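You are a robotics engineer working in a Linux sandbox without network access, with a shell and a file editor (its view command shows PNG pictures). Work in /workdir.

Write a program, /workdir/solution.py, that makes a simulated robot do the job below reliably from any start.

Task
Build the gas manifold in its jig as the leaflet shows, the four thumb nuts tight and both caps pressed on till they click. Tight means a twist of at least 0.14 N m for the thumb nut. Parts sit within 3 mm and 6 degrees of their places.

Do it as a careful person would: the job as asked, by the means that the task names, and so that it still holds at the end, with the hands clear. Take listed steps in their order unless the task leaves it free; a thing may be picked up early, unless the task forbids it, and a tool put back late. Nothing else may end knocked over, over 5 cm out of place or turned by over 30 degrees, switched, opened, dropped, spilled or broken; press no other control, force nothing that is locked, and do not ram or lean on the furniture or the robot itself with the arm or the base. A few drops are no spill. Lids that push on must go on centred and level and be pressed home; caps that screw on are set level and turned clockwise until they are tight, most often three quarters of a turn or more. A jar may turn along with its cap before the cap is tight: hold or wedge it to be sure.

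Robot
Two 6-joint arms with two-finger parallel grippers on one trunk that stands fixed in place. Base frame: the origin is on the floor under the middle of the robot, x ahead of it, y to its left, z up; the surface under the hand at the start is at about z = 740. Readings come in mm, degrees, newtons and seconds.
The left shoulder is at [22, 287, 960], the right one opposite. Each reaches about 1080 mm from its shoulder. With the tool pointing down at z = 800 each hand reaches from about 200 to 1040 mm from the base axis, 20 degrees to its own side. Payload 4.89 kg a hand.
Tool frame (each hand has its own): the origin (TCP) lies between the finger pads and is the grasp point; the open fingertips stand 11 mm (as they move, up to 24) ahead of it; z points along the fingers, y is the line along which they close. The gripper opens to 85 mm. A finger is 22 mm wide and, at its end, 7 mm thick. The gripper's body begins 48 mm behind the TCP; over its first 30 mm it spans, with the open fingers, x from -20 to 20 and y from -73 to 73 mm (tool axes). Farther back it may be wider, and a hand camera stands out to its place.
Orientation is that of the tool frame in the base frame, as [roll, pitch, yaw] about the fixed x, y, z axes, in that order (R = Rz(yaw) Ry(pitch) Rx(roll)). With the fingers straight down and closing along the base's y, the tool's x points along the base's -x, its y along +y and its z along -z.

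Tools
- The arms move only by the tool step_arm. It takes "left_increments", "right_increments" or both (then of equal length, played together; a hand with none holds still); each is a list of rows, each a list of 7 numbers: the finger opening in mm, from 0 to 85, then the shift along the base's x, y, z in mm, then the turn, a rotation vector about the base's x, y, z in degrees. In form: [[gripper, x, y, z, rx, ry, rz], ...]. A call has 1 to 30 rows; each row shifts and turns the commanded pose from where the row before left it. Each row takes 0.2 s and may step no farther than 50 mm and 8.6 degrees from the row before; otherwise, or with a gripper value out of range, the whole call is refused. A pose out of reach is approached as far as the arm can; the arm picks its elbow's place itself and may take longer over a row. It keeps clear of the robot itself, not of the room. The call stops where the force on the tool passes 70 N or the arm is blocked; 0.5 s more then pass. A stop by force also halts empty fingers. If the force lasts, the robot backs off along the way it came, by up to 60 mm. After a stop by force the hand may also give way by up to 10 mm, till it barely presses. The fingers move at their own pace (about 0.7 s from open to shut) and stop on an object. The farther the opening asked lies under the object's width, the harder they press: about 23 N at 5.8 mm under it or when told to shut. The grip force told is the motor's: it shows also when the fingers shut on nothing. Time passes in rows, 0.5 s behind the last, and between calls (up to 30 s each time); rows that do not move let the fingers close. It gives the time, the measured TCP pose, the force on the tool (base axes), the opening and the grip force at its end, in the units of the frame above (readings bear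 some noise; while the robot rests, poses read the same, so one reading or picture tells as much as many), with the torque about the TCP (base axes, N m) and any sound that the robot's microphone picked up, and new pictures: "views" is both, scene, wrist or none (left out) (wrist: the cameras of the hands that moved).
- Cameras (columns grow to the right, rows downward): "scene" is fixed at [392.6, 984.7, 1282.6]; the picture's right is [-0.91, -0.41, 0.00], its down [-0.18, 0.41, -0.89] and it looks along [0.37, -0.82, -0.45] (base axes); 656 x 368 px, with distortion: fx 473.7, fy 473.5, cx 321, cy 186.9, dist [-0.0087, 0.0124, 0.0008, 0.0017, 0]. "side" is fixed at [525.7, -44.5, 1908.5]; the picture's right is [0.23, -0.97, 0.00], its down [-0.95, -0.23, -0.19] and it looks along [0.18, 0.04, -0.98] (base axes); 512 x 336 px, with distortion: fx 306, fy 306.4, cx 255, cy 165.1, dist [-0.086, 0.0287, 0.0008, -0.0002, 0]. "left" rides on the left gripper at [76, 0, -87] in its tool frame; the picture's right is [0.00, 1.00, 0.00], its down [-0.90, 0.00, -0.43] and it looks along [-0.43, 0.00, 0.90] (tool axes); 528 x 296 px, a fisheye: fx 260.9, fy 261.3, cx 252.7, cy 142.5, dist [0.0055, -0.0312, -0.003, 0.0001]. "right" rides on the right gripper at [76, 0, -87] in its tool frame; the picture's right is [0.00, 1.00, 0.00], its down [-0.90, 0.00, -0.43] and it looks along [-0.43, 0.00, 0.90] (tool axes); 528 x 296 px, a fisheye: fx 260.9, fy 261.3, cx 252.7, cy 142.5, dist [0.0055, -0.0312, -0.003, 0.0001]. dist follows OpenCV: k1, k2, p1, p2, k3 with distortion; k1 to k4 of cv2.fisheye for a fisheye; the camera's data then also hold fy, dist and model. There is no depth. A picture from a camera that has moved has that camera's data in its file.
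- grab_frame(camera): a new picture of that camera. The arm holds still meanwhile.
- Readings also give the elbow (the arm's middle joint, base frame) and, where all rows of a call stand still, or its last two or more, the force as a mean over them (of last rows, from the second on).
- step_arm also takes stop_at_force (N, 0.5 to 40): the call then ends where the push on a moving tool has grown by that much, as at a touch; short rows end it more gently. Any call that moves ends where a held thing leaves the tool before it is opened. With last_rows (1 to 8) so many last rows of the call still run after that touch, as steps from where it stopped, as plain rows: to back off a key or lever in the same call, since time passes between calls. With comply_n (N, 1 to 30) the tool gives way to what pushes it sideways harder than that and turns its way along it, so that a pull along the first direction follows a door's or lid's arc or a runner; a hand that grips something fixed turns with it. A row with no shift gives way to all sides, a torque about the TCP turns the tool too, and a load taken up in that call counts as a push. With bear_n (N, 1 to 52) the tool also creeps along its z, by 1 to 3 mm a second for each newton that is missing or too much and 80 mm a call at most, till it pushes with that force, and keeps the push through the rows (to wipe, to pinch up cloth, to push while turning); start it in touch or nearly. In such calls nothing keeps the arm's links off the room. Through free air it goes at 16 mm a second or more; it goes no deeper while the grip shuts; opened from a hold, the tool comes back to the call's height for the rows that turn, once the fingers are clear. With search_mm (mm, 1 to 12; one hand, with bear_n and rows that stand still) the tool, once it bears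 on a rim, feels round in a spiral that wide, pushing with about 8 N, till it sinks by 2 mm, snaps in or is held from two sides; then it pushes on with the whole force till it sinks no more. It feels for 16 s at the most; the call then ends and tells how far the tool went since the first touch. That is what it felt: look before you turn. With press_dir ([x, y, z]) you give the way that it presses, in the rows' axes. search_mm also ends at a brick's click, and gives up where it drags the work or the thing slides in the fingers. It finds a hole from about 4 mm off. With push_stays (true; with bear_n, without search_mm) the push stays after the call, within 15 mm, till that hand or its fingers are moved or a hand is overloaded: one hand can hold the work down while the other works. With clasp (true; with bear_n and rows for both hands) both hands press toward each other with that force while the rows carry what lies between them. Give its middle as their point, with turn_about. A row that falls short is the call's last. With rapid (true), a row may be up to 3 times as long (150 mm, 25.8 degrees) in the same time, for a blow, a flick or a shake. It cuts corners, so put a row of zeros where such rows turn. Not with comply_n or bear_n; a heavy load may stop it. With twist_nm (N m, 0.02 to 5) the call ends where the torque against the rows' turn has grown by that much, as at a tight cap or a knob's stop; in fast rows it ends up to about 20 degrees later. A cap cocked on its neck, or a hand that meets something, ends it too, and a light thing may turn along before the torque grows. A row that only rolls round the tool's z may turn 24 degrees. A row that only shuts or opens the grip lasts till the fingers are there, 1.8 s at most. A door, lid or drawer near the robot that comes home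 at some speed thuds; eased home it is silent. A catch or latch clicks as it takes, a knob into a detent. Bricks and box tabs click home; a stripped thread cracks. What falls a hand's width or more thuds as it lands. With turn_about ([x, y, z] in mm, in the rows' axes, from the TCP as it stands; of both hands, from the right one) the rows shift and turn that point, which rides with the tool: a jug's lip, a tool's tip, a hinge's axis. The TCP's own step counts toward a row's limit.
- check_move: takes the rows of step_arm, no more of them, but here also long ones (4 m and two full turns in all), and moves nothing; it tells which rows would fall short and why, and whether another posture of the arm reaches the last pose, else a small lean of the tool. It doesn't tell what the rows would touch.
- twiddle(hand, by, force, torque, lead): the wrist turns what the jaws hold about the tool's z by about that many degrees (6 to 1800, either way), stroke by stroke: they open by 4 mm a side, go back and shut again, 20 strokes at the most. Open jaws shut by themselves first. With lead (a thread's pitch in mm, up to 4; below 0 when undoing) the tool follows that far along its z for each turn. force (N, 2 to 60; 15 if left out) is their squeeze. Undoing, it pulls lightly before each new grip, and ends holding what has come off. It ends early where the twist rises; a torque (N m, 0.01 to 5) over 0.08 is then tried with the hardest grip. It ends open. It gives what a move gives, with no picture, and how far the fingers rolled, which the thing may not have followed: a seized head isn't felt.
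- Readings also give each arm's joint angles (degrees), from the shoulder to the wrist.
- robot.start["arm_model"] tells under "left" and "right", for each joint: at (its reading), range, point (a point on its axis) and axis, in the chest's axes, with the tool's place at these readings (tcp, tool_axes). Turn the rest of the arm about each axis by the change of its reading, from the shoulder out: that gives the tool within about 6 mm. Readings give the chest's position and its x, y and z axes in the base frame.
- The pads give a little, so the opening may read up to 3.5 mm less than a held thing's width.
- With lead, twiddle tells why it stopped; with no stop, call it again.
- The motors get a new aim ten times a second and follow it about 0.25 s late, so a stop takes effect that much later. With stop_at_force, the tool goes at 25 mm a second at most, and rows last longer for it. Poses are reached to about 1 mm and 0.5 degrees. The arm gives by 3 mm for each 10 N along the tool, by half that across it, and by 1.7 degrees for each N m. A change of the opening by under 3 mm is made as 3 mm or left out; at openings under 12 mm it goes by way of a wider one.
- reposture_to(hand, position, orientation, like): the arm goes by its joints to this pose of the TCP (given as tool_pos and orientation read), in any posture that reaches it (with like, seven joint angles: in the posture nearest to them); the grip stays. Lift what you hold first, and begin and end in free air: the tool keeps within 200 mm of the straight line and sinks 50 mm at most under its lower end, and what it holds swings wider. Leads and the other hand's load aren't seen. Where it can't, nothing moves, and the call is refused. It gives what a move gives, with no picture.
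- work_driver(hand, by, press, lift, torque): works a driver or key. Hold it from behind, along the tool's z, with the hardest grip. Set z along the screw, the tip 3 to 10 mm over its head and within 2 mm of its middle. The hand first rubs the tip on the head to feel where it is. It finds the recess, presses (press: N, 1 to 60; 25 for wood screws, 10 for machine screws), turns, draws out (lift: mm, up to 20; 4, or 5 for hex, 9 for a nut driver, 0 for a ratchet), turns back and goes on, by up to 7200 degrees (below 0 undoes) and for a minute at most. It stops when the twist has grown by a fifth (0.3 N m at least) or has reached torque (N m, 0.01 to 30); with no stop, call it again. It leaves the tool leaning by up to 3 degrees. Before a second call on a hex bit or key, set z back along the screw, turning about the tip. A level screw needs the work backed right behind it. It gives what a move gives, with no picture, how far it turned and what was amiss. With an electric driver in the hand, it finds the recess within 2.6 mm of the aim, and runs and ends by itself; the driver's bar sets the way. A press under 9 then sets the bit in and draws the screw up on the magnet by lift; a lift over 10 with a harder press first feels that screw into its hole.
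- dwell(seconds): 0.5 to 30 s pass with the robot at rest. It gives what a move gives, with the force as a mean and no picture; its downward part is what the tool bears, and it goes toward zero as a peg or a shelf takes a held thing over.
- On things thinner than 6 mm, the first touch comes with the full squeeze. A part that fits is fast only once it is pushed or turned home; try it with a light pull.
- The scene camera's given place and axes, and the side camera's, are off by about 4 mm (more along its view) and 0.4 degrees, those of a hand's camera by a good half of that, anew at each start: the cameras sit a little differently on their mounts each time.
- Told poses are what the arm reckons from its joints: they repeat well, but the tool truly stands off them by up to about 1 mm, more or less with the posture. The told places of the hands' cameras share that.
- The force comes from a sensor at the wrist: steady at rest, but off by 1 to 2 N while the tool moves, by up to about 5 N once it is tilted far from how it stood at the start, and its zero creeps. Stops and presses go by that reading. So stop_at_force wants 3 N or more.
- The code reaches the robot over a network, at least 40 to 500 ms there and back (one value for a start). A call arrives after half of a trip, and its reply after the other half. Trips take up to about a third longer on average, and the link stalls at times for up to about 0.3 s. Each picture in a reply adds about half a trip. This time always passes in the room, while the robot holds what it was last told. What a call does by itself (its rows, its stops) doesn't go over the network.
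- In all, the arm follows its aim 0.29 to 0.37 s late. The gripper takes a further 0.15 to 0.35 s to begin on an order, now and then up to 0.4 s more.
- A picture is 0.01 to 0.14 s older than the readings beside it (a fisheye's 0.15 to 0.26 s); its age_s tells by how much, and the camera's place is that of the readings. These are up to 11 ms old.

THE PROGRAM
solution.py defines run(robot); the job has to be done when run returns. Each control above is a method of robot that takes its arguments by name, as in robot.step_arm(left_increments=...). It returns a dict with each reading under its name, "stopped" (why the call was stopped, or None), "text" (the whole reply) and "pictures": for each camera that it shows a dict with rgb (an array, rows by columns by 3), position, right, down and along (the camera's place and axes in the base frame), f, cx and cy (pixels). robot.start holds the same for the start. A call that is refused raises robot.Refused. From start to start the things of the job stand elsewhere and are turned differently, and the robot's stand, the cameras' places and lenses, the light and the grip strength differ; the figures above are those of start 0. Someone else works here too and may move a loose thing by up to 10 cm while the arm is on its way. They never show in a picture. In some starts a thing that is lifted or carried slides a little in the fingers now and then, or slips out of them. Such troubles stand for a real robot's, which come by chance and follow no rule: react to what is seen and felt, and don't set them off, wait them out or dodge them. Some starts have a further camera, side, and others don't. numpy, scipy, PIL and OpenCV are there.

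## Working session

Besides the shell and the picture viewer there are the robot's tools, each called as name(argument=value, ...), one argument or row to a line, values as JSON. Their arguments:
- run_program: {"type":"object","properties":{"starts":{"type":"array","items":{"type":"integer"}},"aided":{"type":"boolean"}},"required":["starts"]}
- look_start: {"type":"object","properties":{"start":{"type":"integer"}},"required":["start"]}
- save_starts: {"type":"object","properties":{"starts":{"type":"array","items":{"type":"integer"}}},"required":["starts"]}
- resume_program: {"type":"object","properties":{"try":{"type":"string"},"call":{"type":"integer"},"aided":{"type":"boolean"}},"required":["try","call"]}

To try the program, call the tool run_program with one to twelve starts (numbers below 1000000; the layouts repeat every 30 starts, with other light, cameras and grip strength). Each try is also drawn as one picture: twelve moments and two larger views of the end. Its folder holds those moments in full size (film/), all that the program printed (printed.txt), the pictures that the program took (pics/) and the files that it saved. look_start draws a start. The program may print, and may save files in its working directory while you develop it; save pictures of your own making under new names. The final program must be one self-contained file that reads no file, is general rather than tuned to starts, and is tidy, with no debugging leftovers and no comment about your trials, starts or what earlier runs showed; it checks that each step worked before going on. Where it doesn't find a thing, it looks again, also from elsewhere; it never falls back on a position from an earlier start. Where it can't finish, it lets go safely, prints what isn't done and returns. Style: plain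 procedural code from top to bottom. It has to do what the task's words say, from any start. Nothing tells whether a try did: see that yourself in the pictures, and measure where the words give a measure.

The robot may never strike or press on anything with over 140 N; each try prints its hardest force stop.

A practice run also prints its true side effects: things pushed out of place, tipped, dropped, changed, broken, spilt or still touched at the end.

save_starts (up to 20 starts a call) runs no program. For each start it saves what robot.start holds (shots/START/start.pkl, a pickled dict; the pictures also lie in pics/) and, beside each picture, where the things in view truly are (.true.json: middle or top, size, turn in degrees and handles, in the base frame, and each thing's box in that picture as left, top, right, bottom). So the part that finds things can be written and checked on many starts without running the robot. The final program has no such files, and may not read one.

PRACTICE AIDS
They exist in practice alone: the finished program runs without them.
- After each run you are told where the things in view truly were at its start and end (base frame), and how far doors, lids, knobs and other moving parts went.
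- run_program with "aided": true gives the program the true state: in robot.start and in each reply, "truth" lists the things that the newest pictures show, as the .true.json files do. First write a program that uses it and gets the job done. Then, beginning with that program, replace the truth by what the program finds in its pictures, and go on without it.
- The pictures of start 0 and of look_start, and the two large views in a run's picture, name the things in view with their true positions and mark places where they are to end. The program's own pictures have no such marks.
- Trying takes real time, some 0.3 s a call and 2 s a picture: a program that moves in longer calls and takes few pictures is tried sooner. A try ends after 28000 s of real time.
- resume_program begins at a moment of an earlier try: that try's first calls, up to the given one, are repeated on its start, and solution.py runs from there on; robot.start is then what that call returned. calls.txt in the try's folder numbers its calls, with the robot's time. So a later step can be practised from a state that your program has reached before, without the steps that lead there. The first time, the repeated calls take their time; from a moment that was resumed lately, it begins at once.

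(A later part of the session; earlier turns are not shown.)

```bash
cd /workdir && cat src/a_geom.py src/b_models.py
```

```text
"""Builds the gas manifold in its jig.

The hand cameras survey the table and are calibrated on the jig. Then, in the leaflet's
order, each part is found, looked at from close by, gripped, felt into its seat and checked.
Lengths are in mm, angles in degrees, and poses are 4 x 4 matrices in the base frame.
"""
import functools
import itertools
import math
import re

import cv2
import numpy as np
from scipy import ndimage
from scipy.spatial.transform import Rotation

X, Y, UP = np.eye(3)
TABLE = 740.0
world = {}


# ---------------------------------------------------------------- poses

def turn(vector):
    """Rotation matrix of a rotation vector in degrees."""
    return cv2.Rodrigues(np.radians(np.asarray(vector, float)))[0]


def turn_vector(matrix):
    return Rotation.from_matrix(matrix).as_rotvec(degrees=True)


def pose(position=(0, 0, 0), rotation=None):
    result = np.eye(4)
    result[:3, 3] = position
    if rotation is not None:
        result[:3, :3] = rotation
    return result


def yawed(degrees, position=(0, 0, 0)):
    return pose(position, turn(degrees * UP))


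def inverse(p):
    return pose(-p[:3, :3].T @ p[:3, 3], p[:3, :3].T)


def apply(p, points):
    return np.asarray(points, float) @ p[:3, :3].T + p[:3, 3]


def shifted(p, shift):
    return pose(p[:3, 3] + shift, p[:3, :3])


def turned_about(p, vector, point):
    rotation = turn(vector)
    return pose(point + rotation @ (p[:3, 3] - point), rotation @ p[:3, :3])


def unit(v):
    return v / (np.linalg.norm(v, axis=-1, keepdims=True) + 1e-12)


def angle(a, b):
    return np.degrees(np.arccos(np.clip((unit(a) * unit(b)).sum(-1), -1, 1)))


def swing(a, b):
    """The shortest rotation vector that turns direction a into b."""
    axis = np.cross(a, b)
    return (unit(axis) if axis.any() else X) * angle(a, b)


def distance(a, b):
    return float(np.linalg.norm(np.subtract(a, b)))


def ramp(value, low, high):
    return np.clip((value - low) / (high - low), 0, 1)


# ---------------------------------------------------------------- shapes

def extrude(outline, axis, start, end):
    """A convex solid is a pair of matching polygons."""
    outline = np.array(outline, float)
    return np.array([np.insert(outline, axis, start, 1), np.insert(outline, axis, end, 1)])


def box(x, y, z):
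    return extrude([(x[0], y[0]), (x[1], y[0]), (x[1], y[1]), (x[0], y[1])], 2, *z)


def circle(centre, radius, sides=20):
    a = 2 * np.pi * (np.arange(sides) + 0.5) / sides
    return np.array(centre, float) + radius * np.c_[np.cos(a), np.sin(a)]


def rod(axis, centre, start, end, radius, end_radius=None):
    """Cylinder or cone along a coordinate axis."""
    return np.array([np.insert(circle(centre, radius), axis, start, 1),
                     np.insert(circle(centre, end_radius or radius), axis, end, 1)])


def shape(solids, rings=(), spacing=2.0):
    """Face planes and edge samples of convex solids; rings (x, y, z, radius) are marks on top faces."""
    planes, skins, samples = [], [], []
    for low, high in solids:
        sides = np.arange(len(low))
        after = np.roll(sides, -1)
        normals = unit(np.vstack([np.cross(low[after] - low, high - low),
                                  [np.cross(end[1] - end[0], end[2] - end[1]) for end in (low, high)]]))
        on_face = np.vstack([low, low[0], high[0]])
        normals *= np.sign(((on_face - (low + high).mean(0) / 2) * normals).sum(1))[:, None]
        planes.append(np.c_[normals, (normals * on_face).sum(1)])
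        start, end = np.vstack([low, high, low]), np.vstack([low[after], high[after], high])
        face1 = normals[np.tile(sides, 3)]
        face2 = normals[np.r_[0 * sides - 2, 0 * sides - 1, np.roll(sides, 1)]]
        counts = np.maximum(np.round(np.linalg.norm(end - start, axis=1) / spacing), 1).astype(int)
        edge = np.repeat(np.arange(len(counts)), counts)
        share = np.concatenate([(np.arange(count) + 0.5) / count for count in counts])
        points = start[edge] + (end - start)[edge] * share[:, None]
        samples.append(np.c_[points, unit(end - start)[edge], face1[edge], face2[edge]])
        skins.append(np.vstack([low, high, points[counts[edge] * spacing > 60][::3]]))
    for x, y, z, radius in rings:
        samples += [[[x + radius * u, y + radius * v, z, -v, u, 0, *UP, u, v, 0]] for u, v in circle((0, 0), 1)]
    points, along, face1, face2 = np.split(np.vstack(samples), 4, 1)
    skin = np.vstack(skins)
    return {"planes": planes, "all_planes": np.vstack(planes),
            "first_planes": np.cumsum([0] + [len(p) for p in planes[:-1]]),
            "skin": skin, "skin_cuts": np.cumsum([len(s) for s in skins[:-1]], dtype=int),
            "points": points, "along": along, "face1": face1, "face2": face2,
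            "middle": points.mean(0), "radius": np.linalg.norm(skin - points.mean(0), axis=1).max()}


def hidden(body, points, eye):
    """Which points the body hides from the eye (all in the body's frame)."""
    normals, offsets = body["all_planes"][:, :3], body["all_planes"][:, 3] - 0.15
    rate = unit(eye - points) @ normals.T
    rate[np.abs(rate) < 1e-9] = 1e-9
    crossing = (offsets - points @ normals.T) / rate
    enter = np.maximum.reduceat(np.where(rate < 0, crossing, 0), body["first_planes"], 1)
    leave = np.minimum.reduceat(np.where(rate > 0, crossing, 1e6), body["first_planes"], 1)
    return (np.maximum(enter, 0) < leave).any(1)


def visible_edges(body, eye, outline_only):
    """The edge samples that show from the eye, and the direction that leads off the body at each."""
    towards = unit(eye - body["points"])
    front1, front2 = ((towards * body[face]).sum(1) > 0 for face in ("face1", "face2"))
    sharp = (body["face1"] * body["face2"]).sum(1) < 0.6
    index = np.flatnonzero((front1 != front2) | (front1 & sharp & (not outline_only)))
    points, towards = body["points"][index], towards[index]
    outward = unit(np.cross(towards, body["along"][index]))
    outward *= np.sign((outward * (body["face1"] + body["face2"])[index]).sum(1))[:, None]
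    probes = points + 0.4 * outward - 500 * unit(eye - points - 0.4 * outward) if outline_only else points
    shown = ~hidden(body, probes, eye)
    return points[shown], outward[shown]


# ---------------------------------------------------------------- the things of the job

POCKETS = (112.5, 37.5, -37.5, -112.5)
PLATE_TOP, VALVE_TOP, REST_TOP, TRAY_TOP, PEG_SHOULDER, SPIGOT_TOP = 12.0, 38.0, 33.3, 8.0, 22.0, 36.0
STUD, TEST_POINT, INLET, TUBE = 19.5, 145.5, -197.0, 17.2
NUT_TOP, THREAD_LENGTH, THREAD_LEAD, TIGHT = 74.85, 4.7, 0.8, 0.2
WIDE_OPEN, GAP = 70, 9


def jig_blocks():
    """The blue pockets, pipe rests and end stop. The origin lies amid the pockets."""
    solids = [extrude([(181.4, 12), (191.6, 12), (191.6, 59), (185.2, 59), (181.4, 53.4)], 0, -12, 12)]
    for s in (-1, 1):
        wall = np.array([(0, 12), (6, 12), (6, 19), (1.4, 19), (0, 16.6)]) * (s, 1)
        for y in POCKETS:
            solids += [extrude(wall + (y + s * 12.6, 0), 0, -33.6, 33.6),
                       extrude(wall + (s * 27.6, 0), 1, y - 12.6, y + 12.6)]
        ear = np.array([(22.9, REST_TOP), (29.8, REST_TOP), (29.8, 45), (25.65, 45), (22.9, 40.6)])
        solids.append(box((-29.8, 29.8), (s * 149.2, s * 170.8), (12, REST_TOP)))
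        solids += [extrude(ear * (side, 1), 1, s * 149.2, s * 170.8) for side in (-1, 1)]
    return solids


def jig_shape():
    screws = [(x, y, PLATE_TOP + 0.5, 4.35) for x in (-57, 57) for y in (-213.5, 188.5)]
    return shape([box((-65, 65), (-221.5, 196.5), (0, PLATE_TOP))] + jig_blocks(), screws, 3.0)


def tray_shape():
    solids = [box((-49.4, 49.4), (-84.5, 84.5), (0, TRAY_TOP))]
    for y in (-60, -20, 20, 60):
        solids += [rod(2, (-26, y), TRAY_TOP, PEG_SHOULDER, 4.3), rod(2, (-26, y), PEG_SHOULDER, 28, 3),
                   rod(2, (22.4, y), TRAY_TOP, 16, 2)]
    return shape(solids, [(x, y, TRAY_TOP + 0.5, 4.35) for x in (-41, 41) for y in (-76.2, 76.2)], 3.0)


def valve_shape():
    """The long spindle points along -x."""
    def slab(x, y, z, chamfer):
        corners = [(x - chamfer, -y), (x, chamfer - y), (x, y - chamfer), (x - chamfer, y)]
        return [(s * u, s * v, z) for s in (1, -1) for u, v in corners]
    axis = (0, 16.3)
    return shape([np.array([slab(26.9, 12, 0, 2), slab(26.9, 12, 24, 2)]),
                  np.array([slab(26.9, 12, 24, 2), slab(24.9, 10, 26, 0.8)]),
                  rod(0, axis, -26.9, -36, 7.7), rod(0, axis, -36, -58.3, 3.6),
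                  rod(0, axis, 26.9, 34, 6.6), rod(0, axis, 34, 43.2, 5), rod(2, (0, 0), 26, SPIGOT_TOP, 3.2),
                  rod(2, (-STUD, 0), 26, 35, 2.35), rod(2, (STUD, 0), 26, 40, 2.5)])


def saddle_shape():
    solids = [box((-6, 6), (-9, 9), (21.15, 23))]
    for s in (-1, 1):
        solids += [box((s * 9.05, s * 10.9), (-9, 9), (0, 17.5)), box((s * 10.9, s * 13.5), (-9, 9), (0, 1.85)),
                   extrude([(s * 10.9, 17.5), (s * 6, 23), (s * 5.3, 21.15), (s * 9.05, 16.8)], 1, -9, 9),
                   rod(2, (s * STUD, 0), 0, 1.85, 8.17)]
    return shape(solids)


def pipe_shape():
    """The origin lies between the feet, and the closed end points along +y."""
    def section(a):
        return [(u, INLET + 13 - (13 + v) * np.sin(a), TUBE + 13 - (13 + v) * np.cos(a)) for u, v in circle((0, 0), 8.2)]
    cuts = np.linspace(INLET + 13, 172, 10)
    solids = [rod(1, (0, TUBE), start, end, 8.2) for start, end in zip(cuts, cuts[1:])]
    solids += [np.array([section(a), section(a + np.pi / 6)]) for a in np.arange(3) * np.pi / 6]
    solids += [box((-22, 22), (y - 7.5, y + 7.5), (0, 2)) for y in (-160, 160)]
    return shape(solids + [rod(1, (0, TUBE), 172, 181, 8.8), rod(2, (0, INLET), TUBE + 13, 45, 8.2),
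                           rod(2, (0, INLET), 45, 66.5, 10), rod(2, (0, TEST_POINT), 22, 29, 7),
                           rod(2, (0, TEST_POINT), 29, 41.5, 4.2)], spacing=3.0)


def fingertip(opening):
    """How far the fingertips stand ahead of the TCP."""
    return float(np.interp(opening, [0, 20, 30, 40, 60, 85], [23.8, 24.1, 23.3, 22.1, 18.7, 10.5]))


@functools.lru_cache(None)
def gripper(opening):
    """Shapes of the fingers, of their links and of the bulk of the hand, in the tool frame."""
    y, z = opening / 2, fingertip(opening)
    knuckle = np.interp(opening, [0, 40, 85], [62, 67, 72]), np.interp(opening, [0, 40, 85], [-62, -72, -90])
    fingers, links = [], []
    for s in (-1, 1):
        fingers += [box((-11, 11), (s * y, s * (y + 7)), (z - 38, z)),
                    box((-9, 9), (s * (y + 7), s * (y + 12.5)), (z - 38, z - 5))]
        follower = [(y - 1, z - 38), (y + 13, z - 38), (y + 34, z - 45), (y + 36, z - 56), (y - 1, z - 56)]
        coupler = [(y + 34, z - 45), knuckle, (knuckle[0] - 14, knuckle[1]), (y + 22, z - 52)]
        inner = [(y - 1, z - 46), (y + 14, z - 46), (24, -80), (5, -80)]
        links += [extrude(np.array(outline) * (s, 1), 0, -half, half)
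                  for outline, half in ((follower, 14), (coupler, 12), (inner, 19.5))]
    links.append(box((-15, 15), (-25, 25), (-70, -48)))
    bulk = [box((-20, 20), (-40, 40), (-100, -66)), rod(2, (0, 0), -200, -100, 40),
            box((-55, -29), (-19, 19), (-120, -80)),
            extrude([(64, -94), (89, -82), (100, -105), (38, -126), (38, -114)], 1, -14, 14)]
    return {"tips": shape(fingers, spacing=3.5)["points"], "in_view": shape(fingers + links, spacing=50.0),
            "bulk": shape(links + bulk, spacing=12.0)["points"]}


def pinches(centre, width, closing, tilts, holds, roll=0, firm=True):
    """Grips that close along an axis of the part and come from above it, or tilted about that axis.

    A hold tells how far the pads reach past the centre, how far they stand aside, and its cost.
    The part may turn in a grip that isn't firm, so that one is no good for seating it.
    """
    grips = []
    for tilt in tilts:
        rolled = turn(roll * np.cross(closing, UP))
        z = rolled @ turn(tilt * closing) @ -UP
        for y in (rolled @ closing, rolled @ -closing):
            x = np.cross(y, z)
            for depth, aside, cost in holds:
                tcp = centre + (depth - fingertip(width)) * z + aside * x
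                grips.append({"tool": pose(tcp, np.c_[x, y, z]), "width": width, "opening": width + GAP * (width > 0),
                              "cost": cost, "centre": np.array(centre, float), "firm": firm})
    return grips


def finger_stands():
    """Ways to stand a fingertip on the floor just behind the origin, to push along x."""
    grips = []
    for width, yaw, tilt, side, aside in itertools.product((0, 45, 65, 85), range(0, 360, 90), (0, 15, -15, 35, -35),
                                                           (1, -1), (0, 4, -4)):
        rotation = turn(yaw * UP) @ turn((180 + tilt) * Y)
        across = side * (width / 2 + np.array([0 if width else -7, 7]))
        tip = np.array([(x, y, fingertip(width)) for x in (-11, 11) for y in across]) @ rotation.T
        tcp = -tip[:, 0].max(), aside - tip[:, 1].mean(), 1.5 - tip[:, 2].min()
        grips.append({"tool": pose(tcp, rotation), "width": width, "opening": width, "firm": False,
                      "cost": abs(aside) / 3 + abs(tilt) / 10 + 15 / np.ptp(tip[:, 1])})
    return grips


def rest(down, rank, leans=((0, 0, 0),)):
    """A way to lie. Rank counts the regrips back to upright; let go at one of the leans, it falls this way."""
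    return {"down": unit(np.array(down, float)), "rank": rank, "leans": leans}


def grip_table(grips, symmetry):
    """Grips that hold again after each turn by the symmetry."""
    table = {key + "s": np.array([grip[key] for grip in grips]) for key in ("tool", "width", "opening", "cost", "firm")}
    return dict(table, grips=grips, symmetry=symmetry, turns=np.array([yawed(a) for a in range(0, 360, symmetry)]))


def part(body, paint, symmetry, rests, grips, entry, drop, push):
    """entry: height over the seat where it meets its guides; drop: how far it may fall home; push: newtons."""
    return dict(grip_table(grips, symmetry), body=body, paint=paint, rests=rests, entry=entry, drop=drop, push=push)


def cap_part(paint, radius, height, entry):
    body = shape([rod(2, (0, 0), 0, height - 1, radius), rod(2, (0, 0), height - 1, height, radius, radius - 1)])
    grips = pinches((0, 0, height - 7), 2 * radius, Y, (0, 8, 16, 24, 32, 45), [(4, 0, 0), (0, 0, 1)])
    grips += pinches((0, 0, height / 2), 2 * radius, Y, (45, 57, 68, 112, 123, 135),
                     [(3, 0, 2), (1, 0, 2.5), (-2, 0, 4)], firm=False)
    return part(body, paint, 15, [rest(-UP, 0, [0 * Y, 22 * Y, -22 * Y]), rest(X, 1), rest(UP, 2)], grips, entry, 0, 26)


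def make_parts():
    corners = [(2, 7, 2), (2, -7, 2)]
    valve = pinches((0, 0, 17), 24, Y, (0, 10, -10, 20, -20, 30, -30, 40, -40), [(6, 0, 0), (1, 0, 1)])
    seal = pinches((0, 0, 2), 14, Y, (0, 8, 16, 24, 32), [(3.2, 0, 0), (3, 6, 0.8), (3, -6, 0.8), (1.2, 0, 3)])
    seal += pinches((0, 0, 2), 14, Y, (0,), [(1.2, 6, 4), (1.2, -6, 4)])
    seal += pinches((0, 0, 2), 14, Y, (60, 75, 90, 105, 120), [(2, 0, 2)] + corners, firm=False)
    saddle = pinches((0, 0, 17), 18, Y, (0, 10, 20, 30, 40, 48), [(2, 0, 0), (-1, 0, 1)])
    saddle += pinches((0, 0, 12), 18, Y, (55, 70, 85, 100, 115, 130, 145, 180), [(3, 0, 1)] + corners)
    nut = pinches((0, 0, 30), 22, Y, (0, 20, 28, 35, 42, 50), [(4, 0, 0), (1.5, 0, 1)] + corners)
    nut += pinches((0, 0, 30), 22, Y, (62, 77, 95, 112, 125, 137), [(4, 0, 3), (2, 7, 3.5), (2, -7, 3.5)])
    nut += pinches((0, 0, 17.5), 35, Y, (0,), [(0, 0, 4), (0, 7, 4), (0, -7, 4), (-2, 9, 5), (-2, -9, 5)], 90)
    nut += pinches((0, 0, 9), 11, Y, (105, 125, 145), [(2, 0, 1), (2, 7, 2), (2, -7, 2)])
    pipe = []
    for side in (-1, 1):
        for tilt in side * np.array([66, 78, 90]):
            beside_studs = np.array([0, 2 * side, 28]) + turn(tilt * X) @ (11 * side * Y)
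            valve += pinches(beside_studs, 44, X, (tilt,), [(0, 0, 3)], firm=False)
        saddle += pinches((0, 2.5 * side, 13), 21.8, X, side * np.array([8, 22, 34, 45, 56, 66]),
                          [(2, 0, 3), (0, 0, 3.5)])
        saddle += pinches((0, 0, 14), 21.8, X, side * np.array([56, 68, 80]), [(2, 0, 3), (0, 0, 3.5)], firm=False)
    for roll in (0, 10, -10, 20, -20, 30, -30, 70, -70):
        pipe += pinches((0, -12, TUBE), 17, X, (0, 12, -12, 24, -24), [(8, 0, 0), (4, 0, 1)], roll)
    return {
        "valve": part(valve_shape(), "brass", 360,
                      [rest(-UP, 0, [0 * X, 22 * X, -22 * X]), rest(Y, 1), rest(-Y, 1)], valve, 7, 2, 10),
        "seal": part(shape([rod(2, (0, 0), 0, 4, 7)]), "red", 15,
                     [rest(-UP, 0, [0 * Y, 30 * Y, -30 * Y, 45 * Y, -45 * Y]), rest(X, 1)], seal, 10, 4, 6),
        "pipe": part(pipe_shape(), "black", 360,
                     [rest(-UP, 0, [0 * Y, 40 * Y, -40 * Y]), rest((65, 0, 12), 1), rest((-65, 0, 12), 1)],
                     pipe, 19, 1, 12),
        "saddle": part(saddle_shape(), "brass", 180,
                       [rest(-UP, 0, [0 * Y, 20 * Y, 40 * Y, 25 * X, -25 * X]), rest(Y, 1),
                        rest((0.7, 0, 0.72), 1), rest(UP, 2)],
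                       saddle, 18, 7.5, 8),
        "nut": part(shape([rod(2, (0, 0), 0, 25, 5.5), rod(2, (0, 0), 25, 35, 11)]), "brass", 15,
                    [rest((25, 0, -5.5), 0, [0 * Y, 20 * Y]), rest(X, 1, ()), rest(UP, 1), rest(-UP, 1)],
                    nut, 7.5, 0, 6),
        "test point cap": cap_part("green", 7.45, 17, 10.5),
        "inlet cap": cap_part("yellow", 13.4, 18, 13),
    }


def make_seats():
    """Where the parts go in the jig's frame, in the leaflet's order. A nut's seat is the top of its thread."""
    places = [("valve", (0, y, PLATE_TOP)) for y in POCKETS] + [("seal", (0, y, VALVE_TOP)) for y in POCKETS]
    places += [("pipe", (0, 0, REST_TOP))] + [("saddle", (0, y, VALVE_TOP)) for y in POCKETS]
    places += [("nut", (STUD, y, NUT_TOP + THREAD_LENGTH - 35)) for y in POCKETS]
    places += [("test point cap", (0, TEST_POINT, 64.5)), ("inlet cap", (0, INLET, 87))]
    return [{"kind": kind, "place": np.array(place, float), "thing": None, "done": False,
             "moves": 0, "searches": 0, "looks": 0} for kind, place in places]


JIG, JIG_BLOCKS, TRAY, PARTS = jig_shape(), shape(jig_blocks()), tray_shape(), make_parts()
LEAFLET = shape([extrude([(0, 0), (190, 0), (150, 260)], 1, -210, 210)], spacing=8.0)
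TRAY_SEALS = shape([rod(2, (-26, y), PEG_SHOULDER, PEG_SHOULDER + 4, 6) for y in (-60, -20, 20, 60)])
VALVE_BLOCK = shape([box((-27, 27), (-12, 12), (0, 26))], spacing=50.0)
PIPE_INLET = shape([rod(2, (0, INLET), TUBE, 66.5, 8)])
PROBE = grip_table([grip for a in (0, 3, 6) for grip in pinches((0, 0, 0), 0, Y, (a,), [(-0.19 * a, 0, a)])], 30)
TWIST = grip_table([grip for a in (0, 1.5, 3) for grip in pinches((0, 0, 30), 22, Y, (a,), [(3.5, 0, a)])], 30)
SWEEP = grip_table(finger_stands(), 360)
```

```bash
cd /workdir && sed -n 1,330p src/c_vision.py
```

```text
# ---------------------------------------------------------------- pictures

def project(view, points):
    q = (np.asarray(points, float) - view["pose"][:3, 3]) @ view["pose"][:3, :3]
    radius = np.hypot(q[..., 0], q[..., 1]) + 1e-9
    theta = np.arctan2(radius, q[..., 2])
    bent = theta * np.polyval(view["bend"], np.minimum(theta, 1.4) ** 2)
    return q[..., :2] * (bent / radius)[..., None] * view["focal"] + view["centre"]


def at_height(view, pixels, z):
    """The points at height z that these pixels show."""
    m = (np.asarray(pixels, float) - view["centre"]) / view["focal"]
    theta = bent = np.hypot(m[..., 0], m[..., 1]) + 1e-9
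    for _ in range(5):
        theta = bent / np.polyval(view["bend"], np.minimum(theta, 1.4) ** 2)
    rays = np.concatenate([m * (np.sin(theta) / bent)[..., None], np.cos(theta)[..., None]], -1)
    rays = rays @ view["pose"][:3, :3].T
    eye = view["pose"][:3, 3]
    return eye + rays * ((z - eye[2]) / np.minimum(rays[..., 2], -0.05))[..., None]


def pixel_size(view, point):
    return max(distance(point, view["pose"][:3, 3]), 50) / view["focal"][0]


def sample(image, pixels):
    pixels = pixels.astype(np.float32).reshape(len(pixels), -1, 2)
    return cv2.remap(image.astype(np.float32, copy=False), pixels[..., 0], pixels[..., 1], cv2.INTER_LINEAR)


def grown(mask, pixels):
    return cv2.dilate(mask.astype(np.uint8), np.ones((2 * pixels + 1,) * 2, np.uint8)) > 0


def draw(body, pixels, size):
    """The silhouette of a body whose skin lies at these pixels."""
    mask = np.zeros(size, np.uint8)
    for piece in np.split(np.round(pixels * 8).astype(np.int32), body["skin_cuts"]):
        cv2.fillConvexPoly(mask, cv2.convexHull(piece), 1, cv2.LINE_8, 3)
    return mask > 0


def silhouette(view, body, where):
    return draw(body, project(view, apply(where, body["skin"])), view["lens"].shape)


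def crop(image, corner, size):
    """A window of the image, with zeros where it reaches past the edge."""
    shift = np.float32([[1, 0, -corner[0]], [0, 1, -corner[1]]])
    return cv2.warpAffine(image, shift, (int(size[0]), int(size[1])), flags=cv2.INTER_NEAREST)


def aim_view(view):
    """Sets the camera's pose from the told one and the arm's calibration, and leaves out the fingers."""
    arm = view["arm"]
    view["pose"] = shifted(view["told"] @ arm["mount"], arm["offset"] - arm["bias"])
    view["tool"] = shifted(view["told_tool"], arm["offset"])
    hand = silhouette(view, gripper(round(view["opening"]))["in_view"], view["tool"])
    view["usable"] = view["free"] = view["lens"] & ~grown(hand, 4)


def against_table(rgb, table):
    """Lightness, warmth and redness against the table's colour. A channel at its limit is taken to be no
    darker than the table's would be, so that an overexposed table still passes for table."""
    levels = np.log(rgb + 12) - table
    r, g, b = np.moveaxis(levels + ramp(rgb, 244, 251) * np.maximum(levels[..., :1] - levels, 0), -1, 0)
    return np.stack([(r + g + b) / 3, (r + g) / 2 - b, r - g], -1).astype(np.float32)


def table_colour(seen, last):
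    """The commonest bluish grey among these pixels, as logarithms, starting from the last one found."""
    levels = np.log(seen[(seen.max(1) < 246) & (seen.min(1) > 60)] + 12)
    if last is None:
        warm = levels @ (0.5, 0.5, -1)
        last = np.median(levels[np.abs(warm - np.percentile(warm[warm > -0.25], 30)) < 0.04], 0)
    for _ in range(4):
        alike = levels[(np.abs((levels - last) @ [(0.5, 1), (0.5, -1), (-1, 0)]) < 0.04).all(1)]
        last = np.median(alike, 0) if len(alike) > 1000 else last
    light, warm, _ = against_table(seen, last).T
    light = light[(np.abs(warm) < 0.04) & (light > -1)]
    return last + (np.median(light) if len(light) > 1500 else 0)


def make_view(arm, picture):
    """A picture with its colours measured against the table top."""
    left, _, right = np.linalg.svd(np.array([picture[axis] for axis in ("right", "down", "along")]).T)
    rgb = cv2.GaussianBlur(picture["rgb"].astype(np.float32), (0, 0), 0.6)
    pixels = np.stack(np.meshgrid(np.arange(rgb.shape[1]), np.arange(rgb.shape[0])), -1)
    view = {"arm": arm, "told": pose(picture["position"], left @ right), "opening": arm["opening"],
            "told_tool": shifted(arm["tool"], -arm["offset"]), "bend": np.r_[picture["dist"][::-1], 1],
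            "focal": np.array([picture["f"], picture["fy"]]), "centre": np.array([picture["cx"], picture["cy"]])}
    view["lens"] = np.pad(np.linalg.norm(pixels[2:-2, 2:-2] - view["centre"], axis=2) < 0.99 * picture["f"], 2)
    aim_view(view)
    ground = at_height(view, pixels[::2, ::2], TABLE)
    near = view["usable"][::2, ::2] & (np.abs(ground[..., 0] - 830) < 230) & (np.abs(ground[..., 1] - 50) < 550)
    arm["table"] = table_colour(rgb[::2, ::2][near], arm["table"])
    view["colours"] = against_table(rgb, arm["table"])
    _, warm, red = cv2.split(view["colours"])
    view["blue"] = warm < -0.3
    view["red"] = painted(1 - np.exp(-red), 0.35) * (warm < 1.6 * red)
    view["glare"], view["clipped"] = rgb[..., 0] > 243, rgb.max(2) > 243
    view["bare"] = (np.abs(view["colours"]) < (0.5, 0.04, 0.04)).all(2) * (1 - 0.5 * view["glare"])
    return view


def painted(strength, least):
    """1 where a colour has over half the strength of the patch that it belongs to, else 0."""
    return ramp(strength / np.maximum(cv2.dilate(strength, np.ones((5, 5), np.uint8)), least), 0.35, 0.65)


def mark_parts(view):
    """Adds maps of where the picture shows parts, by their paint, and leaves out all but the table."""
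    light, warm, red = cv2.split(view["colours"])
    pixels = np.stack(np.meshgrid(np.arange(light.shape[1]), np.arange(light.shape[0])), -1)
    ground = at_height(view, pixels, TABLE)
    view["usable"] &= heights_at(grown(world["top"], 22), ground)
    view["rim"] = ~heights_at(world["top"], ground)
    view["usable"] &= ~grown(silhouette(view, LEAFLET, world["leaflet"]), 5)
    around = cv2.medianBlur((255 * ramp(np.where(view["usable"], light, 1), 0, 1)).astype(np.uint8), 61) / 255
    size = int(24 * view["focal"][0] / max(view["pose"][2, 3] - TABLE, 100)) | 1
    peaks = cv2.morphologyEx(light, cv2.MORPH_TOPHAT, cv2.getStructuringElement(cv2.MORPH_ELLIPSE, (size, size)))
    over, glare = warm.copy(), np.maximum(ramp(light - around, 0.08, 0.16), view["glare"] * ramp(peaks, 0.03, 0.07))
    for body, where in ((JIG, world["jig"]), (TRAY, world["tray"])):
        plate = grown(silhouette(view, body, where), 2)
        white = warm[plate & view["usable"] & ~view["clipped"] & (np.abs(warm - 0.08) < 0.12)]
        over -= cv2.blur(plate.astype(np.float32), (3, 3)) * (np.median(white) if len(white) > 200 else 0.12)
        glare = glare * ~grown(plate, 2)
    dark = painted(np.minimum(-light, 1.6), 1.6) * (warm > -0.12)
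    for outline in cv2.findContours((view["red"] > 0.9).astype(np.uint8), cv2.RETR_EXTERNAL, cv2.CHAIN_APPROX_SIMPLE)[0]:
        cv2.fillConvexPoly(view["red"], cv2.convexHull(outline), 1)
    view["green"] = painted(1 - np.exp(red), 0.35) * ramp(warm, -0.25, -0.1)
    view["yellow"] = painted(1 - np.exp(-warm), 0.6) * grown(warm > 0.6 - 0.8 * np.minimum(light + 0.3, 0), 3)
    view["brass"] = view["black"] = np.max([painted(np.minimum(over, 0.5), 0.13), dark, glare], 0).astype(np.float32)
    view["seeds"] = {"brass": (over > 0.12) & (np.abs(red) < 0.25) & (light > -0.9), "black": dark > 0.5}
    mask_things([view], [])


def mask_things(views, things, paint=None):
    """Leaves out of the views these things and the table's rim, as far as they could be taken for this paint."""
    dull = paint in ("brass", "black", None)
    for view in views:
        covered = np.zeros_like(view["usable"])
        for thing in things:
            its = PARTS[thing["kind"]]
            if dull or paint == its["paint"]:
                covered |= silhouette(view, its["body"], thing["pose"])
        view["free"] = view["usable"] & ~grown(covered, 3) & ~(view["rim"] & dull)
        view["known"] = (view["free"] & ~view["blue"]).astype(np.float32)


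def find_edges(view, body, where, reach, paint):
    """Looks across the body's edges in the picture: of a part only the outline, of a fixture all."""
    eye = view["pose"][:3, 3]
    points, outward = visible_edges(body, apply(inverse(where), eye), paint is not None)
    points, outward = apply(where, points), outward @ where[:3, :3].T
    pixels = project(view, points)
    keep = sample(view["free"], pixels)[:, 0] > 0.99 if len(points) else np.zeros(0, bool)
    if paint:
        back = inverse(world["jig"])
        keep[keep] = ~hidden(JIG_BLOCKS, apply(back, points[keep]), apply(back, eye))
    if keep.sum() < 4:
        return None
    points, outward, pixels = points[keep], outward[keep], pixels[keep]
    jacobian = np.stack([project(view, points + 0.1 * axis) - pixels for axis in np.eye(3)], 2) * 10
    along = unit(np.einsum("nij,nj->ni", jacobian, np.cross(outward, unit(eye - points))))
    across = np.c_[-along[:, 1], along[:, 0]]
    across *= np.sign(np.einsum("ni,nij,nj->n", across, jacobian, outward))[:, None]
    reach = max(1.5, reach / pixel_size(view, points.mean(0)))
    steps = np.arange(-np.ceil(reach) - 1, np.ceil(reach) + 1.1, 0.5)
    lines = pixels[:, None] + steps[:, None] * across[:, None]
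    profile = sum(sample(view["colours"], lines + k * along[:, None]) for k in (-1, 0, 1)) / 3
    slope = np.linalg.norm((profile[:, 2:] - profile[:, :-2]) * (1, 2.5, 1.5), axis=2)
    middle, steps, lines = slope[:, 1:-1], steps[2:-2], lines[:, 2:-2]
    score = np.minimum(middle, 0.2 + 0.1 * middle) * ((middle >= slope[:, 2:]) & (middle > slope[:, :-2]))
    trust = ramp(middle, 0.03, 0.12)
    if paint:
        inner, outer = lines - 1.2 * across[:, None], lines + 3 * across[:, None]
        trust *= ramp(sample(view[paint], inner) - sample(view[paint], outer), 0.2, 0.7)
        trust *= sample(view["free"], outer)
    score *= trust * np.exp(-0.8 * (steps / reach) ** 2)
    row, best = np.arange(len(points)), score.argmax(1)
    a, b, c = (slope[row, best + k] for k in range(3))
    offsets = steps[best] + np.clip(0.25 * (a - c) / np.minimum(a - 2 * b + c, -1e-6), -0.3, 0.3)
    return points, np.einsum("ni,nij->nj", across, jacobian), offsets, trust[row, best] * (score[row, best] > 0), reach


def fit(body, where, views, spread, reaches, paint=None, axes=np.eye(3), calibrate=False):
    """Moves the body's pose till its edges lie on the pictures'. spread: how far it may be off, per axis.

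    The arm's own error lets each view slide a little against the last one.
    With calibrate, the camera's place on the hand is fitted too.
    """
    arm, wrists = views[-1]["arm"], [apply(view["tool"], -WRIST * UP) for view in views]
    slack = [min(0.03 + 0.003 * distance(wrist, wrists[-1]), 0.7) if view["arm"] is arm else 1.2
             for view, wrist in zip(views, wrists)]
    spread = np.r_[spread, np.repeat((3, 0.4) if calibrate else (0, 0), 3), np.repeat(slack, 3)] + 1e-4
    total = np.zeros(len(spread))
    for reach in reaches:
        centre, rows = apply(where, body["middle"]), []
        for i, view in enumerate(views):
            found = find_edges(view, body, where, reach, paint)
            if found:
                points, gain, offsets, trust, pixels = found
                eye, camera = view["pose"][:3, 3], view["pose"][:3, :3]
                slide = np.zeros((len(points), 3 * len(views)))
                slide[:, 3 * i:3 * i + 3] = gain
                rows.append(np.c_[gain @ axes, np.radians(np.cross(points - centre, gain) @ axes), -gain @ camera,
                                  np.radians(np.cross(gain, points - eye) @ camera), slide,
                                  offsets, trust, np.full(len(points), pixels)])
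        if not rows:
            break
        rows = np.vstack(rows)
        matrix, (offsets, trust, pixels) = rows[:, :-3], rows[:, -3:].T
        step = np.zeros(len(spread))
        for scale in (1, 0.6, 0.4, 0.3, 0.3):
            weighted = matrix.T * trust / (1 + ((offsets - matrix @ step) / (scale * pixels)) ** 2)
            step = np.linalg.solve(weighted @ matrix + np.diag(spread ** -2), weighted @ offsets - total / spread ** 2)
        total[:12] += step[:12]
        where = shifted(turned_about(where, axes @ step[3:6], centre), axes @ step[:3])
        if calibrate:
            arm["mount"] = arm["mount"] @ pose(step[6:9], turn(step[9:12]))
            for view in views:
                aim_view(view)
    return where


def cover(kind, where, view, play):
    """Lays a part's silhouette on the picture's marks, up to play mm off its place.

    Gives the shared, the joint and the visible area as shares of the silhouette, and the level shift.
    """
    body, centre = PARTS[kind]["body"], apply(where, PARTS[kind]["body"]["middle"])
    pixels, scale = project(view, apply(where, body["skin"])), pixel_size(view, centre)
    ring, play = int(7 / scale) + 2, int(round(play / scale))
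    corner = np.floor(pixels.min(0)).astype(int) - ring
    size = np.minimum(np.ceil(pixels.max(0)).astype(int) + ring - corner, 900)
    inside = draw(body, pixels - corner, size[::-1]).astype(np.float32)
    known, marks = (crop(view[name], corner - play, size + 2 * play) for name in ("known", PARTS[kind]["paint"]))
    marks *= known
    gain = cv2.matchTemplate(2 * marks - known, inside, cv2.TM_CCORR)
    gain -= 0.01 * np.hypot(*(np.indices(gain.shape) - play))
    row, column = np.unravel_index(gain.argmax(), gain.shape)
    known, marks = (image[row:row + size[1], column:column + size[0]] for image in (known, marks))
    areas = np.array([(marks * inside).sum(), (known * inside + marks * (grown(inside, ring) - inside)).sum(),
                      (known * inside).sum()]) / (inside.sum() + 1)
    return areas, at_height(view, project(view, centre) + (column - play, row - play), centre[2]) - centre


def overlap(kind, where, views):
    """How well a part in this pose and the pictures cover each other, from 0 to 1, and how much of it shows."""
    both, either, shown = sum(cover(kind, where, view, 1 + 1.2 * pixel_size(view, where[:3, 3]))[0] for view in views)
    return both / (either + 0.05), shown


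def detail(kind, where, views):
    """What share of the edges of a part in this pose the pictures show, inner ones too."""
    found = [find_edges(view, PARTS[kind]["body"], where, 1.0, None) for view in views]
    return np.concatenate([[0]] + [trust * np.exp(-(offsets / reach) ** 2 / 2)
                                   for _, _, offsets, trust, reach in filter(None, found)]).mean()


def spigot_shown(where, views):
    """From -1 to 1: whether the pictures show golden brass where a valve in this pose shows its spigot."""
    spigot, block = np.mgrid[-1:2, -1:2, 28:36:2].reshape(3, -1).T, np.mgrid[-20:21:5, -6:7:6, 7:20:6].reshape(3, -1).T
    votes = []
    for view in views:
        on_spigot, on_block = (project(view, apply(where, points)) for points in (spigot, block))
        shown = sample(view["usable"], on_spigot)[:, 0] * ~hidden(
            VALVE_BLOCK, spigot, apply(inverse(where), view["pose"][:3, 3]))
        golden = sample(view["colours"][..., 1], on_spigot)[:, 0] - np.median(sample(view["colours"][..., 1], on_block))
        votes.append(shown * (2 * ramp(golden, 0, 0.15) - 1))
    return np.mean(votes)


# ---------------------------------------------------------------- the table seen from above

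MAP_CORNER, MAP_SIZE = np.array([400, -850]), (950, 1700)


def heights_at(heights, points):
    cells = np.clip(np.round(points[..., :2] - MAP_CORNER), 0, np.subtract(MAP_SIZE, 1)).astype(int)
    return heights[cells[..., 0], cells[..., 1]]


def add_heights(heights, body, where):
    """Raises a map of 1 mm cells to the body's top, widened by a little."""
    for planes, skin in zip(body["planes"], np.split(apply(where, body["skin"]), body["skin_cuts"])):
        low = np.clip(np.floor(skin.min(0)[:2] - MAP_CORNER) - 1, 0, MAP_SIZE).astype(int)
        high = np.clip(np.ceil(skin.max(0)[:2] - MAP_CORNER) + 2, 0, MAP_SIZE).astype(int)
        window = np.s_[low[0]:high[0], low[1]:high[1]]
        normals = planes[:, :3] @ where[:3, :3].T
        offsets = planes[:, 3] + normals @ where[:3, 3] + 0.7 * np.hypot(normals[:, 0], normals[:, 1])
        rise = np.where(np.abs(normals[:, 2]) < 1e-4, 1e-4, normals[:, 2])
        z = (offsets - (np.moveaxis(np.mgrid[window], 0, -1) + MAP_CORNER) @ normals[:, :2].T) / rise
        top, bottom = z[..., rise > 0].min(2), z[..., rise < 0].max(2)
        heights[window] = np.maximum(heights[window], np.where(top >= bottom, np.minimum(top, skin[:, 2].max()), 0))


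def fixtures():
    return [(body, world[name]) for name, body in (("jig", JIG), ("leaflet", LEAFLET), ("tray", TRAY)) if name in world]


def obstacles(without=None):
    """Height maps of all that is in the way: as it is, widened by a little, and widened by more."""
    close = world["fixed"].copy()
    for thing in world["things"]:
        if thing is not without:
            add_heights(close, PARTS[thing["kind"]]["body"], thing["pose"])
    return [cv2.dilate(close, np.ones((size, size), np.uint8)) for size in (1, 5, 15)]


def plan_view(views, marks, z):
    """The mean of the views' marks on a 3 mm grid at height z. What is washed out counts for little."""
    cells = np.moveaxis(np.mgrid[:MAP_SIZE[0]:3, :MAP_SIZE[1]:3], 0, -1) + MAP_CORNER
    points = np.dstack([cells, np.full(cells.shape[:2], z)])
    hits = looks = 0
    for view, marked in zip(views, marks):
        pixels, weights = project(view, points), view["free"] * (1 - 0.8 * view["glare"])
        steep = angle(points - view["pose"][:3, 3], -UP) < 62
        hits = hits + steep * sample(marked * weights, pixels)
        looks = looks + steep * sample(weights, pixels)
    return (hits / np.maximum(looks, 0.2)).astype(np.float32)


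def match_plan(plan, body, yaws):
    """Where the body's footprint lies in a plan view, and how well it matches."""
    best = -1, None
    for yaw in yaws:
        footprint = draw(body, apply(yawed(yaw), body["skin"])[:, 1::-1] / 3 + 120, (240, 240))
```

```bash
cd /workdir && sed -n 330,615p src/c_vision.py
```

```text
        footprint = draw(body, apply(yawed(yaw), body["skin"])[:, 1::-1] / 3 + 120, (240, 240))
        rows, columns = np.nonzero(grown(footprint, 6))
        window = np.s_[rows.min():rows.max() + 1, columns.min():columns.max() + 1]
        ring = grown(footprint, 6) & ~footprint
        template = (footprint / footprint.sum() - ring / ring.sum())[window].astype(np.float32)
        scores = cv2.matchTemplate(plan, template, cv2.TM_CCORR)
        cell = np.unravel_index(scores.argmax(), scores.shape) - np.array([rows.min(), columns.min()]) + 120
        if scores.max() > best[0]:
            best = scores.max(), yawed(yaw, (*(MAP_CORNER + 3 * cell), TABLE))
    return best


def find_fixture(name, body, footprint, views, plan):
    score, where = match_plan(plan, footprint, range(-40, 41, 2))
    if score > 0.3:
        world[name] = fit(body, where, views, (8, 8, 0, 0, 0, 4), (8, 6, 4, 3))
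    return score > 0.3


def find_jig(views):
    return find_fixture("jig", JIG, JIG_BLOCKS, views, plan_view(views, [v["blue"] for v in views], TABLE + 19))


def calibrate(views):
    """Fits each camera's place on its hand, and shifts each arm's readings so that both agree on the jig.

    The bias is the part of the camera's told place against the tool's that doesn't turn with the hand.
    """
    start = world["jig"]
    for arm in world["arms"]:
        own = [view for view in views if view["arm"] is arm]
        turning = np.vstack([np.c_[view["told_tool"][:3, :3], np.eye(3)] for view in own])
        apart = np.concatenate([(view["told"] - view["told_tool"])[:3, 3] for view in own])
        arm["bias"] = np.linalg.lstsq(turning, apart, rcond=None)[0][3:]
        for view in own:
            aim_view(view)
        seen = fit(JIG_BLOCKS, start, own, (4, 4, 3, 0.1, 0.1, 1), (10, 7, 5, 3, 2), "blue", calibrate=True)
        seen = fit(JIG, seen, own, (4, 4, 3, 0.1, 0.1, 1), (1.5, 1.2, 0.8, 0.8), calibrate=True)
        if arm is world["arms"][0]:
            world["jig"] = pose((*seen[:2, 3], TABLE), turn(turn_vector(seen[:3, :3]) * UP))
        arm["offset"] = world["jig"][:3, 3] - seen[:3, 3]
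        arm["tool"] = shifted(arm["tool"], arm["offset"])
        for view in own:
            aim_view(view)


def map_table(views):
    """Finds the table top, and on it the leaflet's stand and the tray."""
    bare = plan_view(views, [view["bare"] for view in views], TABLE)
    patches = ndimage.label(~grown(bare < 0.4, 1))[0]
    inner = ~grown(patches != np.bincount(patches[patches > 0]).argmax(), 4)
    top = np.zeros(MAP_SIZE, np.uint8)
    cv2.fillConvexPoly(top, cv2.convexHull(cv2.findNonZero(inner.astype(np.uint8))) * 3, 1)
    world["top"] = grown(top, 6)
    red = plan_view(views, [view["red"] for view in views], TABLE + PEG_SHOULDER + 2)
    for name, body, marks, plan in (("leaflet", LEAFLET, LEAFLET, 1 - bare), ("tray", TRAY, TRAY_SEALS, red),
                                    (None,) * 4):
        world["fixed"] = np.full(MAP_SIZE, TABLE, np.float32)
        for known, where in fixtures():
            add_heights(world["fixed"], known, where)
        vacant = (world["top"] & ~grown(world["fixed"] > TABLE, 6))[::3, ::3]
        if name and not find_fixture(name, body, marks, views, (plan * vacant).astype(np.float32)):
            return False
    return True


# ---------------------------------------------------------------- finding parts

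def lowest(kind, rotation):
    return (PARTS[kind]["body"]["skin"] @ rotation[2]).min()


def nearest_rest(kind, where):
    """The way of lying that this pose is closest to, and by what rotation vector it gets there."""
    its = PARTS[kind]
    options = [(way, where[:3, :3] @ own[:3, :3] @ way["down"]) for way in its["rests"] for own in its["turns"]]
    way, down = min(options, key=lambda option: option[1][2])
    return way, swing(down, -UP)


def tidied(kind, where):
    """The same pose, with a round part turned about its axis till its y is level, and a seal face up."""
    if PARTS[kind]["symmetry"] > 90:
        return where
    if kind == "seal" and where[2, 2] < 0:
        where = where @ pose(4 * UP, turn(180 * X))
    z = where[:3, 2]
    y = unit(np.cross(UP, z)) if abs(z[2]) < 0.9999 else unit(np.cross(z, X))
    return pose(where[:3, 3], np.c_[np.cross(y, z), y, z])


def supports(kind, point, radius=16):
    """Heights of the surfaces that a part near this point may lie on."""
    around = heights_at(world["fixed"], point[:2] + radius * np.mgrid[-1:1:31j, -1:1:31j].reshape(2, -1).T)
    levels, counts = np.unique(np.round(around - TABLE), return_counts=True)
    levels = set(levels[counts > 0.05 * len(around)]) or {0}
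    if kind == "seal" and TRAY_TOP in levels:
        levels.add(PEG_SHOULDER)
    if abs(apply(inverse(world["jig"]), point)[0]) < 60 and PLATE_TOP in levels:
        levels.add(VALVE_TOP)
    return TABLE + np.array(sorted(levels))


def leaning_doubt(kind, where, lean, view):
    """How unlikely it is that a part lies so: it must clearly lean, and on something."""
    body = PARTS[kind]["body"]
    middle = apply(where, body["middle"])
    propped = len(supports(kind, middle, body["radius"])) > 1 or any(
        np.linalg.norm(apply(thing["pose"], PARTS[thing["kind"]]["body"]["points"]) - middle, axis=1).min()
        < body["radius"] + 3 for thing in world["things"])
    if not propped or np.radians(lean) * body["radius"] < 2.5:
        return 0.2
    return 0.02 + 0.0004 * lean + 0.02 * pixel_size(view, middle)


def sunk(kind, where):
    """From 0 to 1: how clearly a part in this pose would reach into the table or a fixture."""
    points = apply(where, PARTS[kind]["body"]["points"])
    floor = np.min([heights_at(world["fixed"], points + shift) for shift in (3 * X, -3 * X, 3 * Y, -3 * Y)], 0)
    return ramp((floor - points[:, 2]).max(), 2, 8)


def refine(kind, where, views, reaches=(4, 2.5, 1.5)):
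    """Fits a part's pose: lying on a level surface, or leaning if the pictures clearly say so.

    Gives its merit against other poses, its score and the pose.
    """
    body, paint = PARTS[kind]["body"], PARTS[kind]["paint"]
    free = tidied(kind, fit(body, tidied(kind, where), views, (6, 6, 5, 8, 8, 20), reaches + (1,), paint))
    middle = apply(free, body["middle"])
    way, righting = nearest_rest(kind, free)
    options = [(free, leaning_doubt(kind, free, np.linalg.norm(righting), views[-1]))]
    level = turned_about(free, righting, middle)
    bottom = level[2, 3] + lowest(kind, level[:3, :3])
    for z in sorted(supports(kind, middle), key=lambda z: abs(z - bottom))[:2]:
        on_ray = at_height(views[-1], project(views[-1], middle), middle[2] + z - bottom)
        lying = fit(body, shifted(level, on_ray - middle), views, (4, 4, 0.3, 0, 0, 10), (3, 1.5, 1), paint)
        options.append((tidied(kind, lying), 0.2 * (z not in supports(kind, apply(lying, body["middle"]), 4))))
    rare, results = 0.015 * way["rank"] * max(1, 2 * pixel_size(views[-1], middle)), []
    for option, doubt in options:
        score = overlap(kind, option, views)[0] - doubt - rare - 0.1 * sunk(kind, option)
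        spigot = spigot_shown(option, views) if kind == "valve" else 0
        results.append((score + 0.3 * detail(kind, option, views) + 0.12 * spigot, score, option))
    return max(results, key=lambda result: result[0])


def best_views(views, point, count=3):
    """The nearest views by one arm that show this point, the newest last."""
    def cost(view):
        around = project(view, point + 12 * np.r_[np.eye(3), -np.eye(3)])
        return pixel_size(view, point) / (sample(view["usable"], around).mean() ** 2 + 1e-6)
    costs = [cost(view) for view in views]
    arm = views[np.argmin(costs)]["arm"]
    order = [i for i in np.argsort(costs) if views[i]["arm"] is arm and costs[i] <= 2.5 * min(costs)]
    return [views[i] for i in sorted(order[:count])]


def guesses_at(kind, point, view, views, tumbled):
    """The likeliest poses of a part about this point, for each way that it may lie."""
    its, guesses = PARTS[kind], []
    downs = [way["down"] for way in its["rests"]]
    if tumbled:
        downs = [d for d in unit(np.mgrid[-1:2, -1:2, -1:2].reshape(3, -1).T)
                 if d.any() and (its["symmetry"] > 90 or d[1] == 0 <= d[0])]
    for down in downs:
        options = []
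        for yaw in range(0, its["symmetry"] if abs(down[2]) > 0.99 else 360, 15):
            rotation = turn(yaw * UP) @ turn(swing(down, -UP))
            middle = rotation @ its["body"]["middle"]
            for z in supports(kind, point) - lowest(kind, rotation):
                where = pose(at_height(view, project(view, point), z + middle[2]) - middle, rotation)
                (both, either, _), shift = cover(kind, where, view, 0.5 * its["body"]["radius"])
                options.append((both / (either + 0.05), shifted(where, shift)))
        options.sort(key=lambda option: -option[0])
        guesses += sorted([(overlap(kind, where, views)[0], kind, where) for _, where in options[:5]],
                          key=lambda guess: -guess[0])[:3]
    return guesses


def cap_way_round(kind, where, views):
    """A cap's pose with the right end open: the open end shows a dark hollow in a lighter rim."""
    radius, _, height = PARTS[kind]["body"]["skin"].max(0)
    votes = 0
    for view, (z, outward) in itertools.product(views, ((0, -1), (height, 1))):
        end = where @ pose(z * UP)
        facing = outward * unit(view["pose"][:3, 3] - end[:3, 3]) @ end[:3, 2]
        rings = [project(view, apply(end, rod(2, (0, 0), 0, 0, r)[0])) for r in (0.35 * radius, radius - 1.6)]
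        if facing > 0.15 and sample(view["usable"], rings[1]).mean() > 0.7:
            middle, rim = (np.median(sample(view["colours"][..., 0], ring)) for ring in rings)
            votes += outward * facing * (1 - 2 * ramp(rim - middle, 0.05, 0.35))
    return where if votes >= 0 else tidied(kind, where @ pose(height * UP, turn(180 * X)))


def best_fit(guesses, views, reaches):
    _, score, where, kind = max(((*refine(kind, where, views, reaches), kind) for _, kind, where in guesses),
                                key=lambda result: result[0])
    where = cap_way_round(kind, where, views) if "cap" in kind else where
    shown = max(overlap(kind, where, [view])[1] for view in views)
    return {"score": score, "shown": shown, "kind": kind, "pose": where, "seat": None,
            "found_with": world["last_view"]}


def identify(kinds, point, view, views):
    """The part and pose that best explain the marks that this view shows round the point."""
    views, guesses, lost = best_views(views, point), [], world["lost"]
    if lost and lost["kind"] in kinds and distance(lost["pose"][:2, 3], point[:2]) < 40:
        guesses.append((overlap(lost["kind"], lost["pose"], views)[0], lost["kind"], lost["pose"]))
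    for tumbled in (False, True):
        guesses += [guess for kind in kinds for guess in guesses_at(kind, point, view, views, tumbled)]
        guesses.sort(key=lambda guess: -guess[0])
        thing = best_fit([guess for guess in guesses[:7] if guess[0] >= guesses[0][0] - 0.15], views, (5, 3, 1.5))
        if not 0.4 < thing["score"] < 0.65:
            break
    if thing["kind"] == "valve" and thing["score"] > 0.4:
        look_alikes = [yawed(yaw) @ turned_about(np.eye(4), roll * X, 13 * UP)
                       for yaw in (0, 180) for roll in range(0, 360, 45)]
        thing = best_fit([(0, "valve", thing["pose"] @ other) for other in look_alikes], views, (5, 3, 1.5))
    return thing


def fit_pipe(poses, near, views, reaches):
    """The best fit in the near views from these poses, each first slid about. The inlet tells which way it lies."""
    def inlet_shown(where):
        marks = np.concatenate([view["black"][silhouette(view, PIPE_INLET, where) & view["free"]] for view in views])
        return (marks.sum() + 15) / (len(marks) + 50)

    things = []
    for where in poses:
        for way in (np.cross(where[:3, 1], UP) / 2, where[:3, 1]):
            where = max((shifted(where, shift * way) for shift in range(-36, 37, 6)),
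                        key=lambda option: overlap("pipe", option, near)[0])
        things.append(best_fit([(0, "pipe", where)], near, reaches))
    return max(things, key=lambda thing: thing["score"] + 0.3 * inlet_shown(thing["pose"]))


def identify_pipe(views):
    """The pipe is the one long dark line, on the table or on the jig."""
    tube, marks, lines = shape([rod(1, (0, 0), -188, 188, 8)], spacing=50.0), [v["seeds"]["black"] for v in views], []
    for height in (TUBE, 34, 50):
        score, line = match_plan(plan_view(views, marks, TABLE + height), tube, range(0, 180, 2))
        lines.append((score, shifted(line, height * UP)))
    line = max(lines, key=lambda option: option[0])[1]
    poses = [line @ yawed(yaw) @ pose(rotation=turn(swing(way["down"], -UP))) @ pose((0, 12, -TUBE))
             for way in PARTS["pipe"]["rests"] for yaw in (0, 180)]
    return fit_pipe(poses, best_views(views, line[:3, 3], 5), views, (12, 6, 3, 2))


def blobs(view, paint):
    """Middles of the patches of this paint that no known thing explains, each with how far off it is."""
    marks = (view[paint] > 0.5) & view["free"]
    seeds = view["seeds"].get(paint, marks) & marks
    count, labels, stats, middles = cv2.connectedComponentsWithStats(marks.astype(np.uint8))
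    strong = np.bincount(labels[seeds], minlength=count)
    cut = np.bincount(labels[grown(~view["free"], 1)], minlength=count) > 0
    for i in np.flatnonzero(strong > 5):
        point = at_height(view, middles[i], TABLE + 12)
        scale = pixel_size(view, point)
        if strong[i] * scale ** 2 > (70 if paint == "brass" else 40) and scale < 2.1:
            yield scale * (1 + cut[i]), point


def surplus(kind):
    """How many more parts of this kind are known than the job needs."""
    return sum(thing["kind"] == kind for thing in world["things"]) - sum(seat["kind"] == kind for seat in world["seats"])


def find_things(views):
    """Adds the parts that these views show and that are not known yet."""
    things = world["things"]
    if surplus("pipe") < 0 and len(views) > 3:
        mask_things(views, things)
        things += [thing for thing in [identify_pipe(views)] if thing["score"] > 0.5]
    for paint in ("red", "green", "yellow", "brass"):
        kinds = [kind for kind, its in PARTS.items() if its["paint"] == paint]
        mask_things(views, things, paint)
        tried = []
        for _, point, view in sorted([(*blob, view) for view in views for blob in blobs(view, paint)],
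                                     key=lambda patch: patch[0]):
            if sum(distance(point, other) < 15 for other in tried) > 1 or \
                    not any(distance(point, other) < 4 for _, other in blobs(view, paint)):
                continue
            tried.append(point)
            thing = identify(kinds, point, view, views)
            if thing["score"] > (0.55 if surplus(thing["kind"]) < 0 else 0.72) and thing["shown"] > 0.45:
                things.append(thing)
                mask_things(views, things, paint)
```

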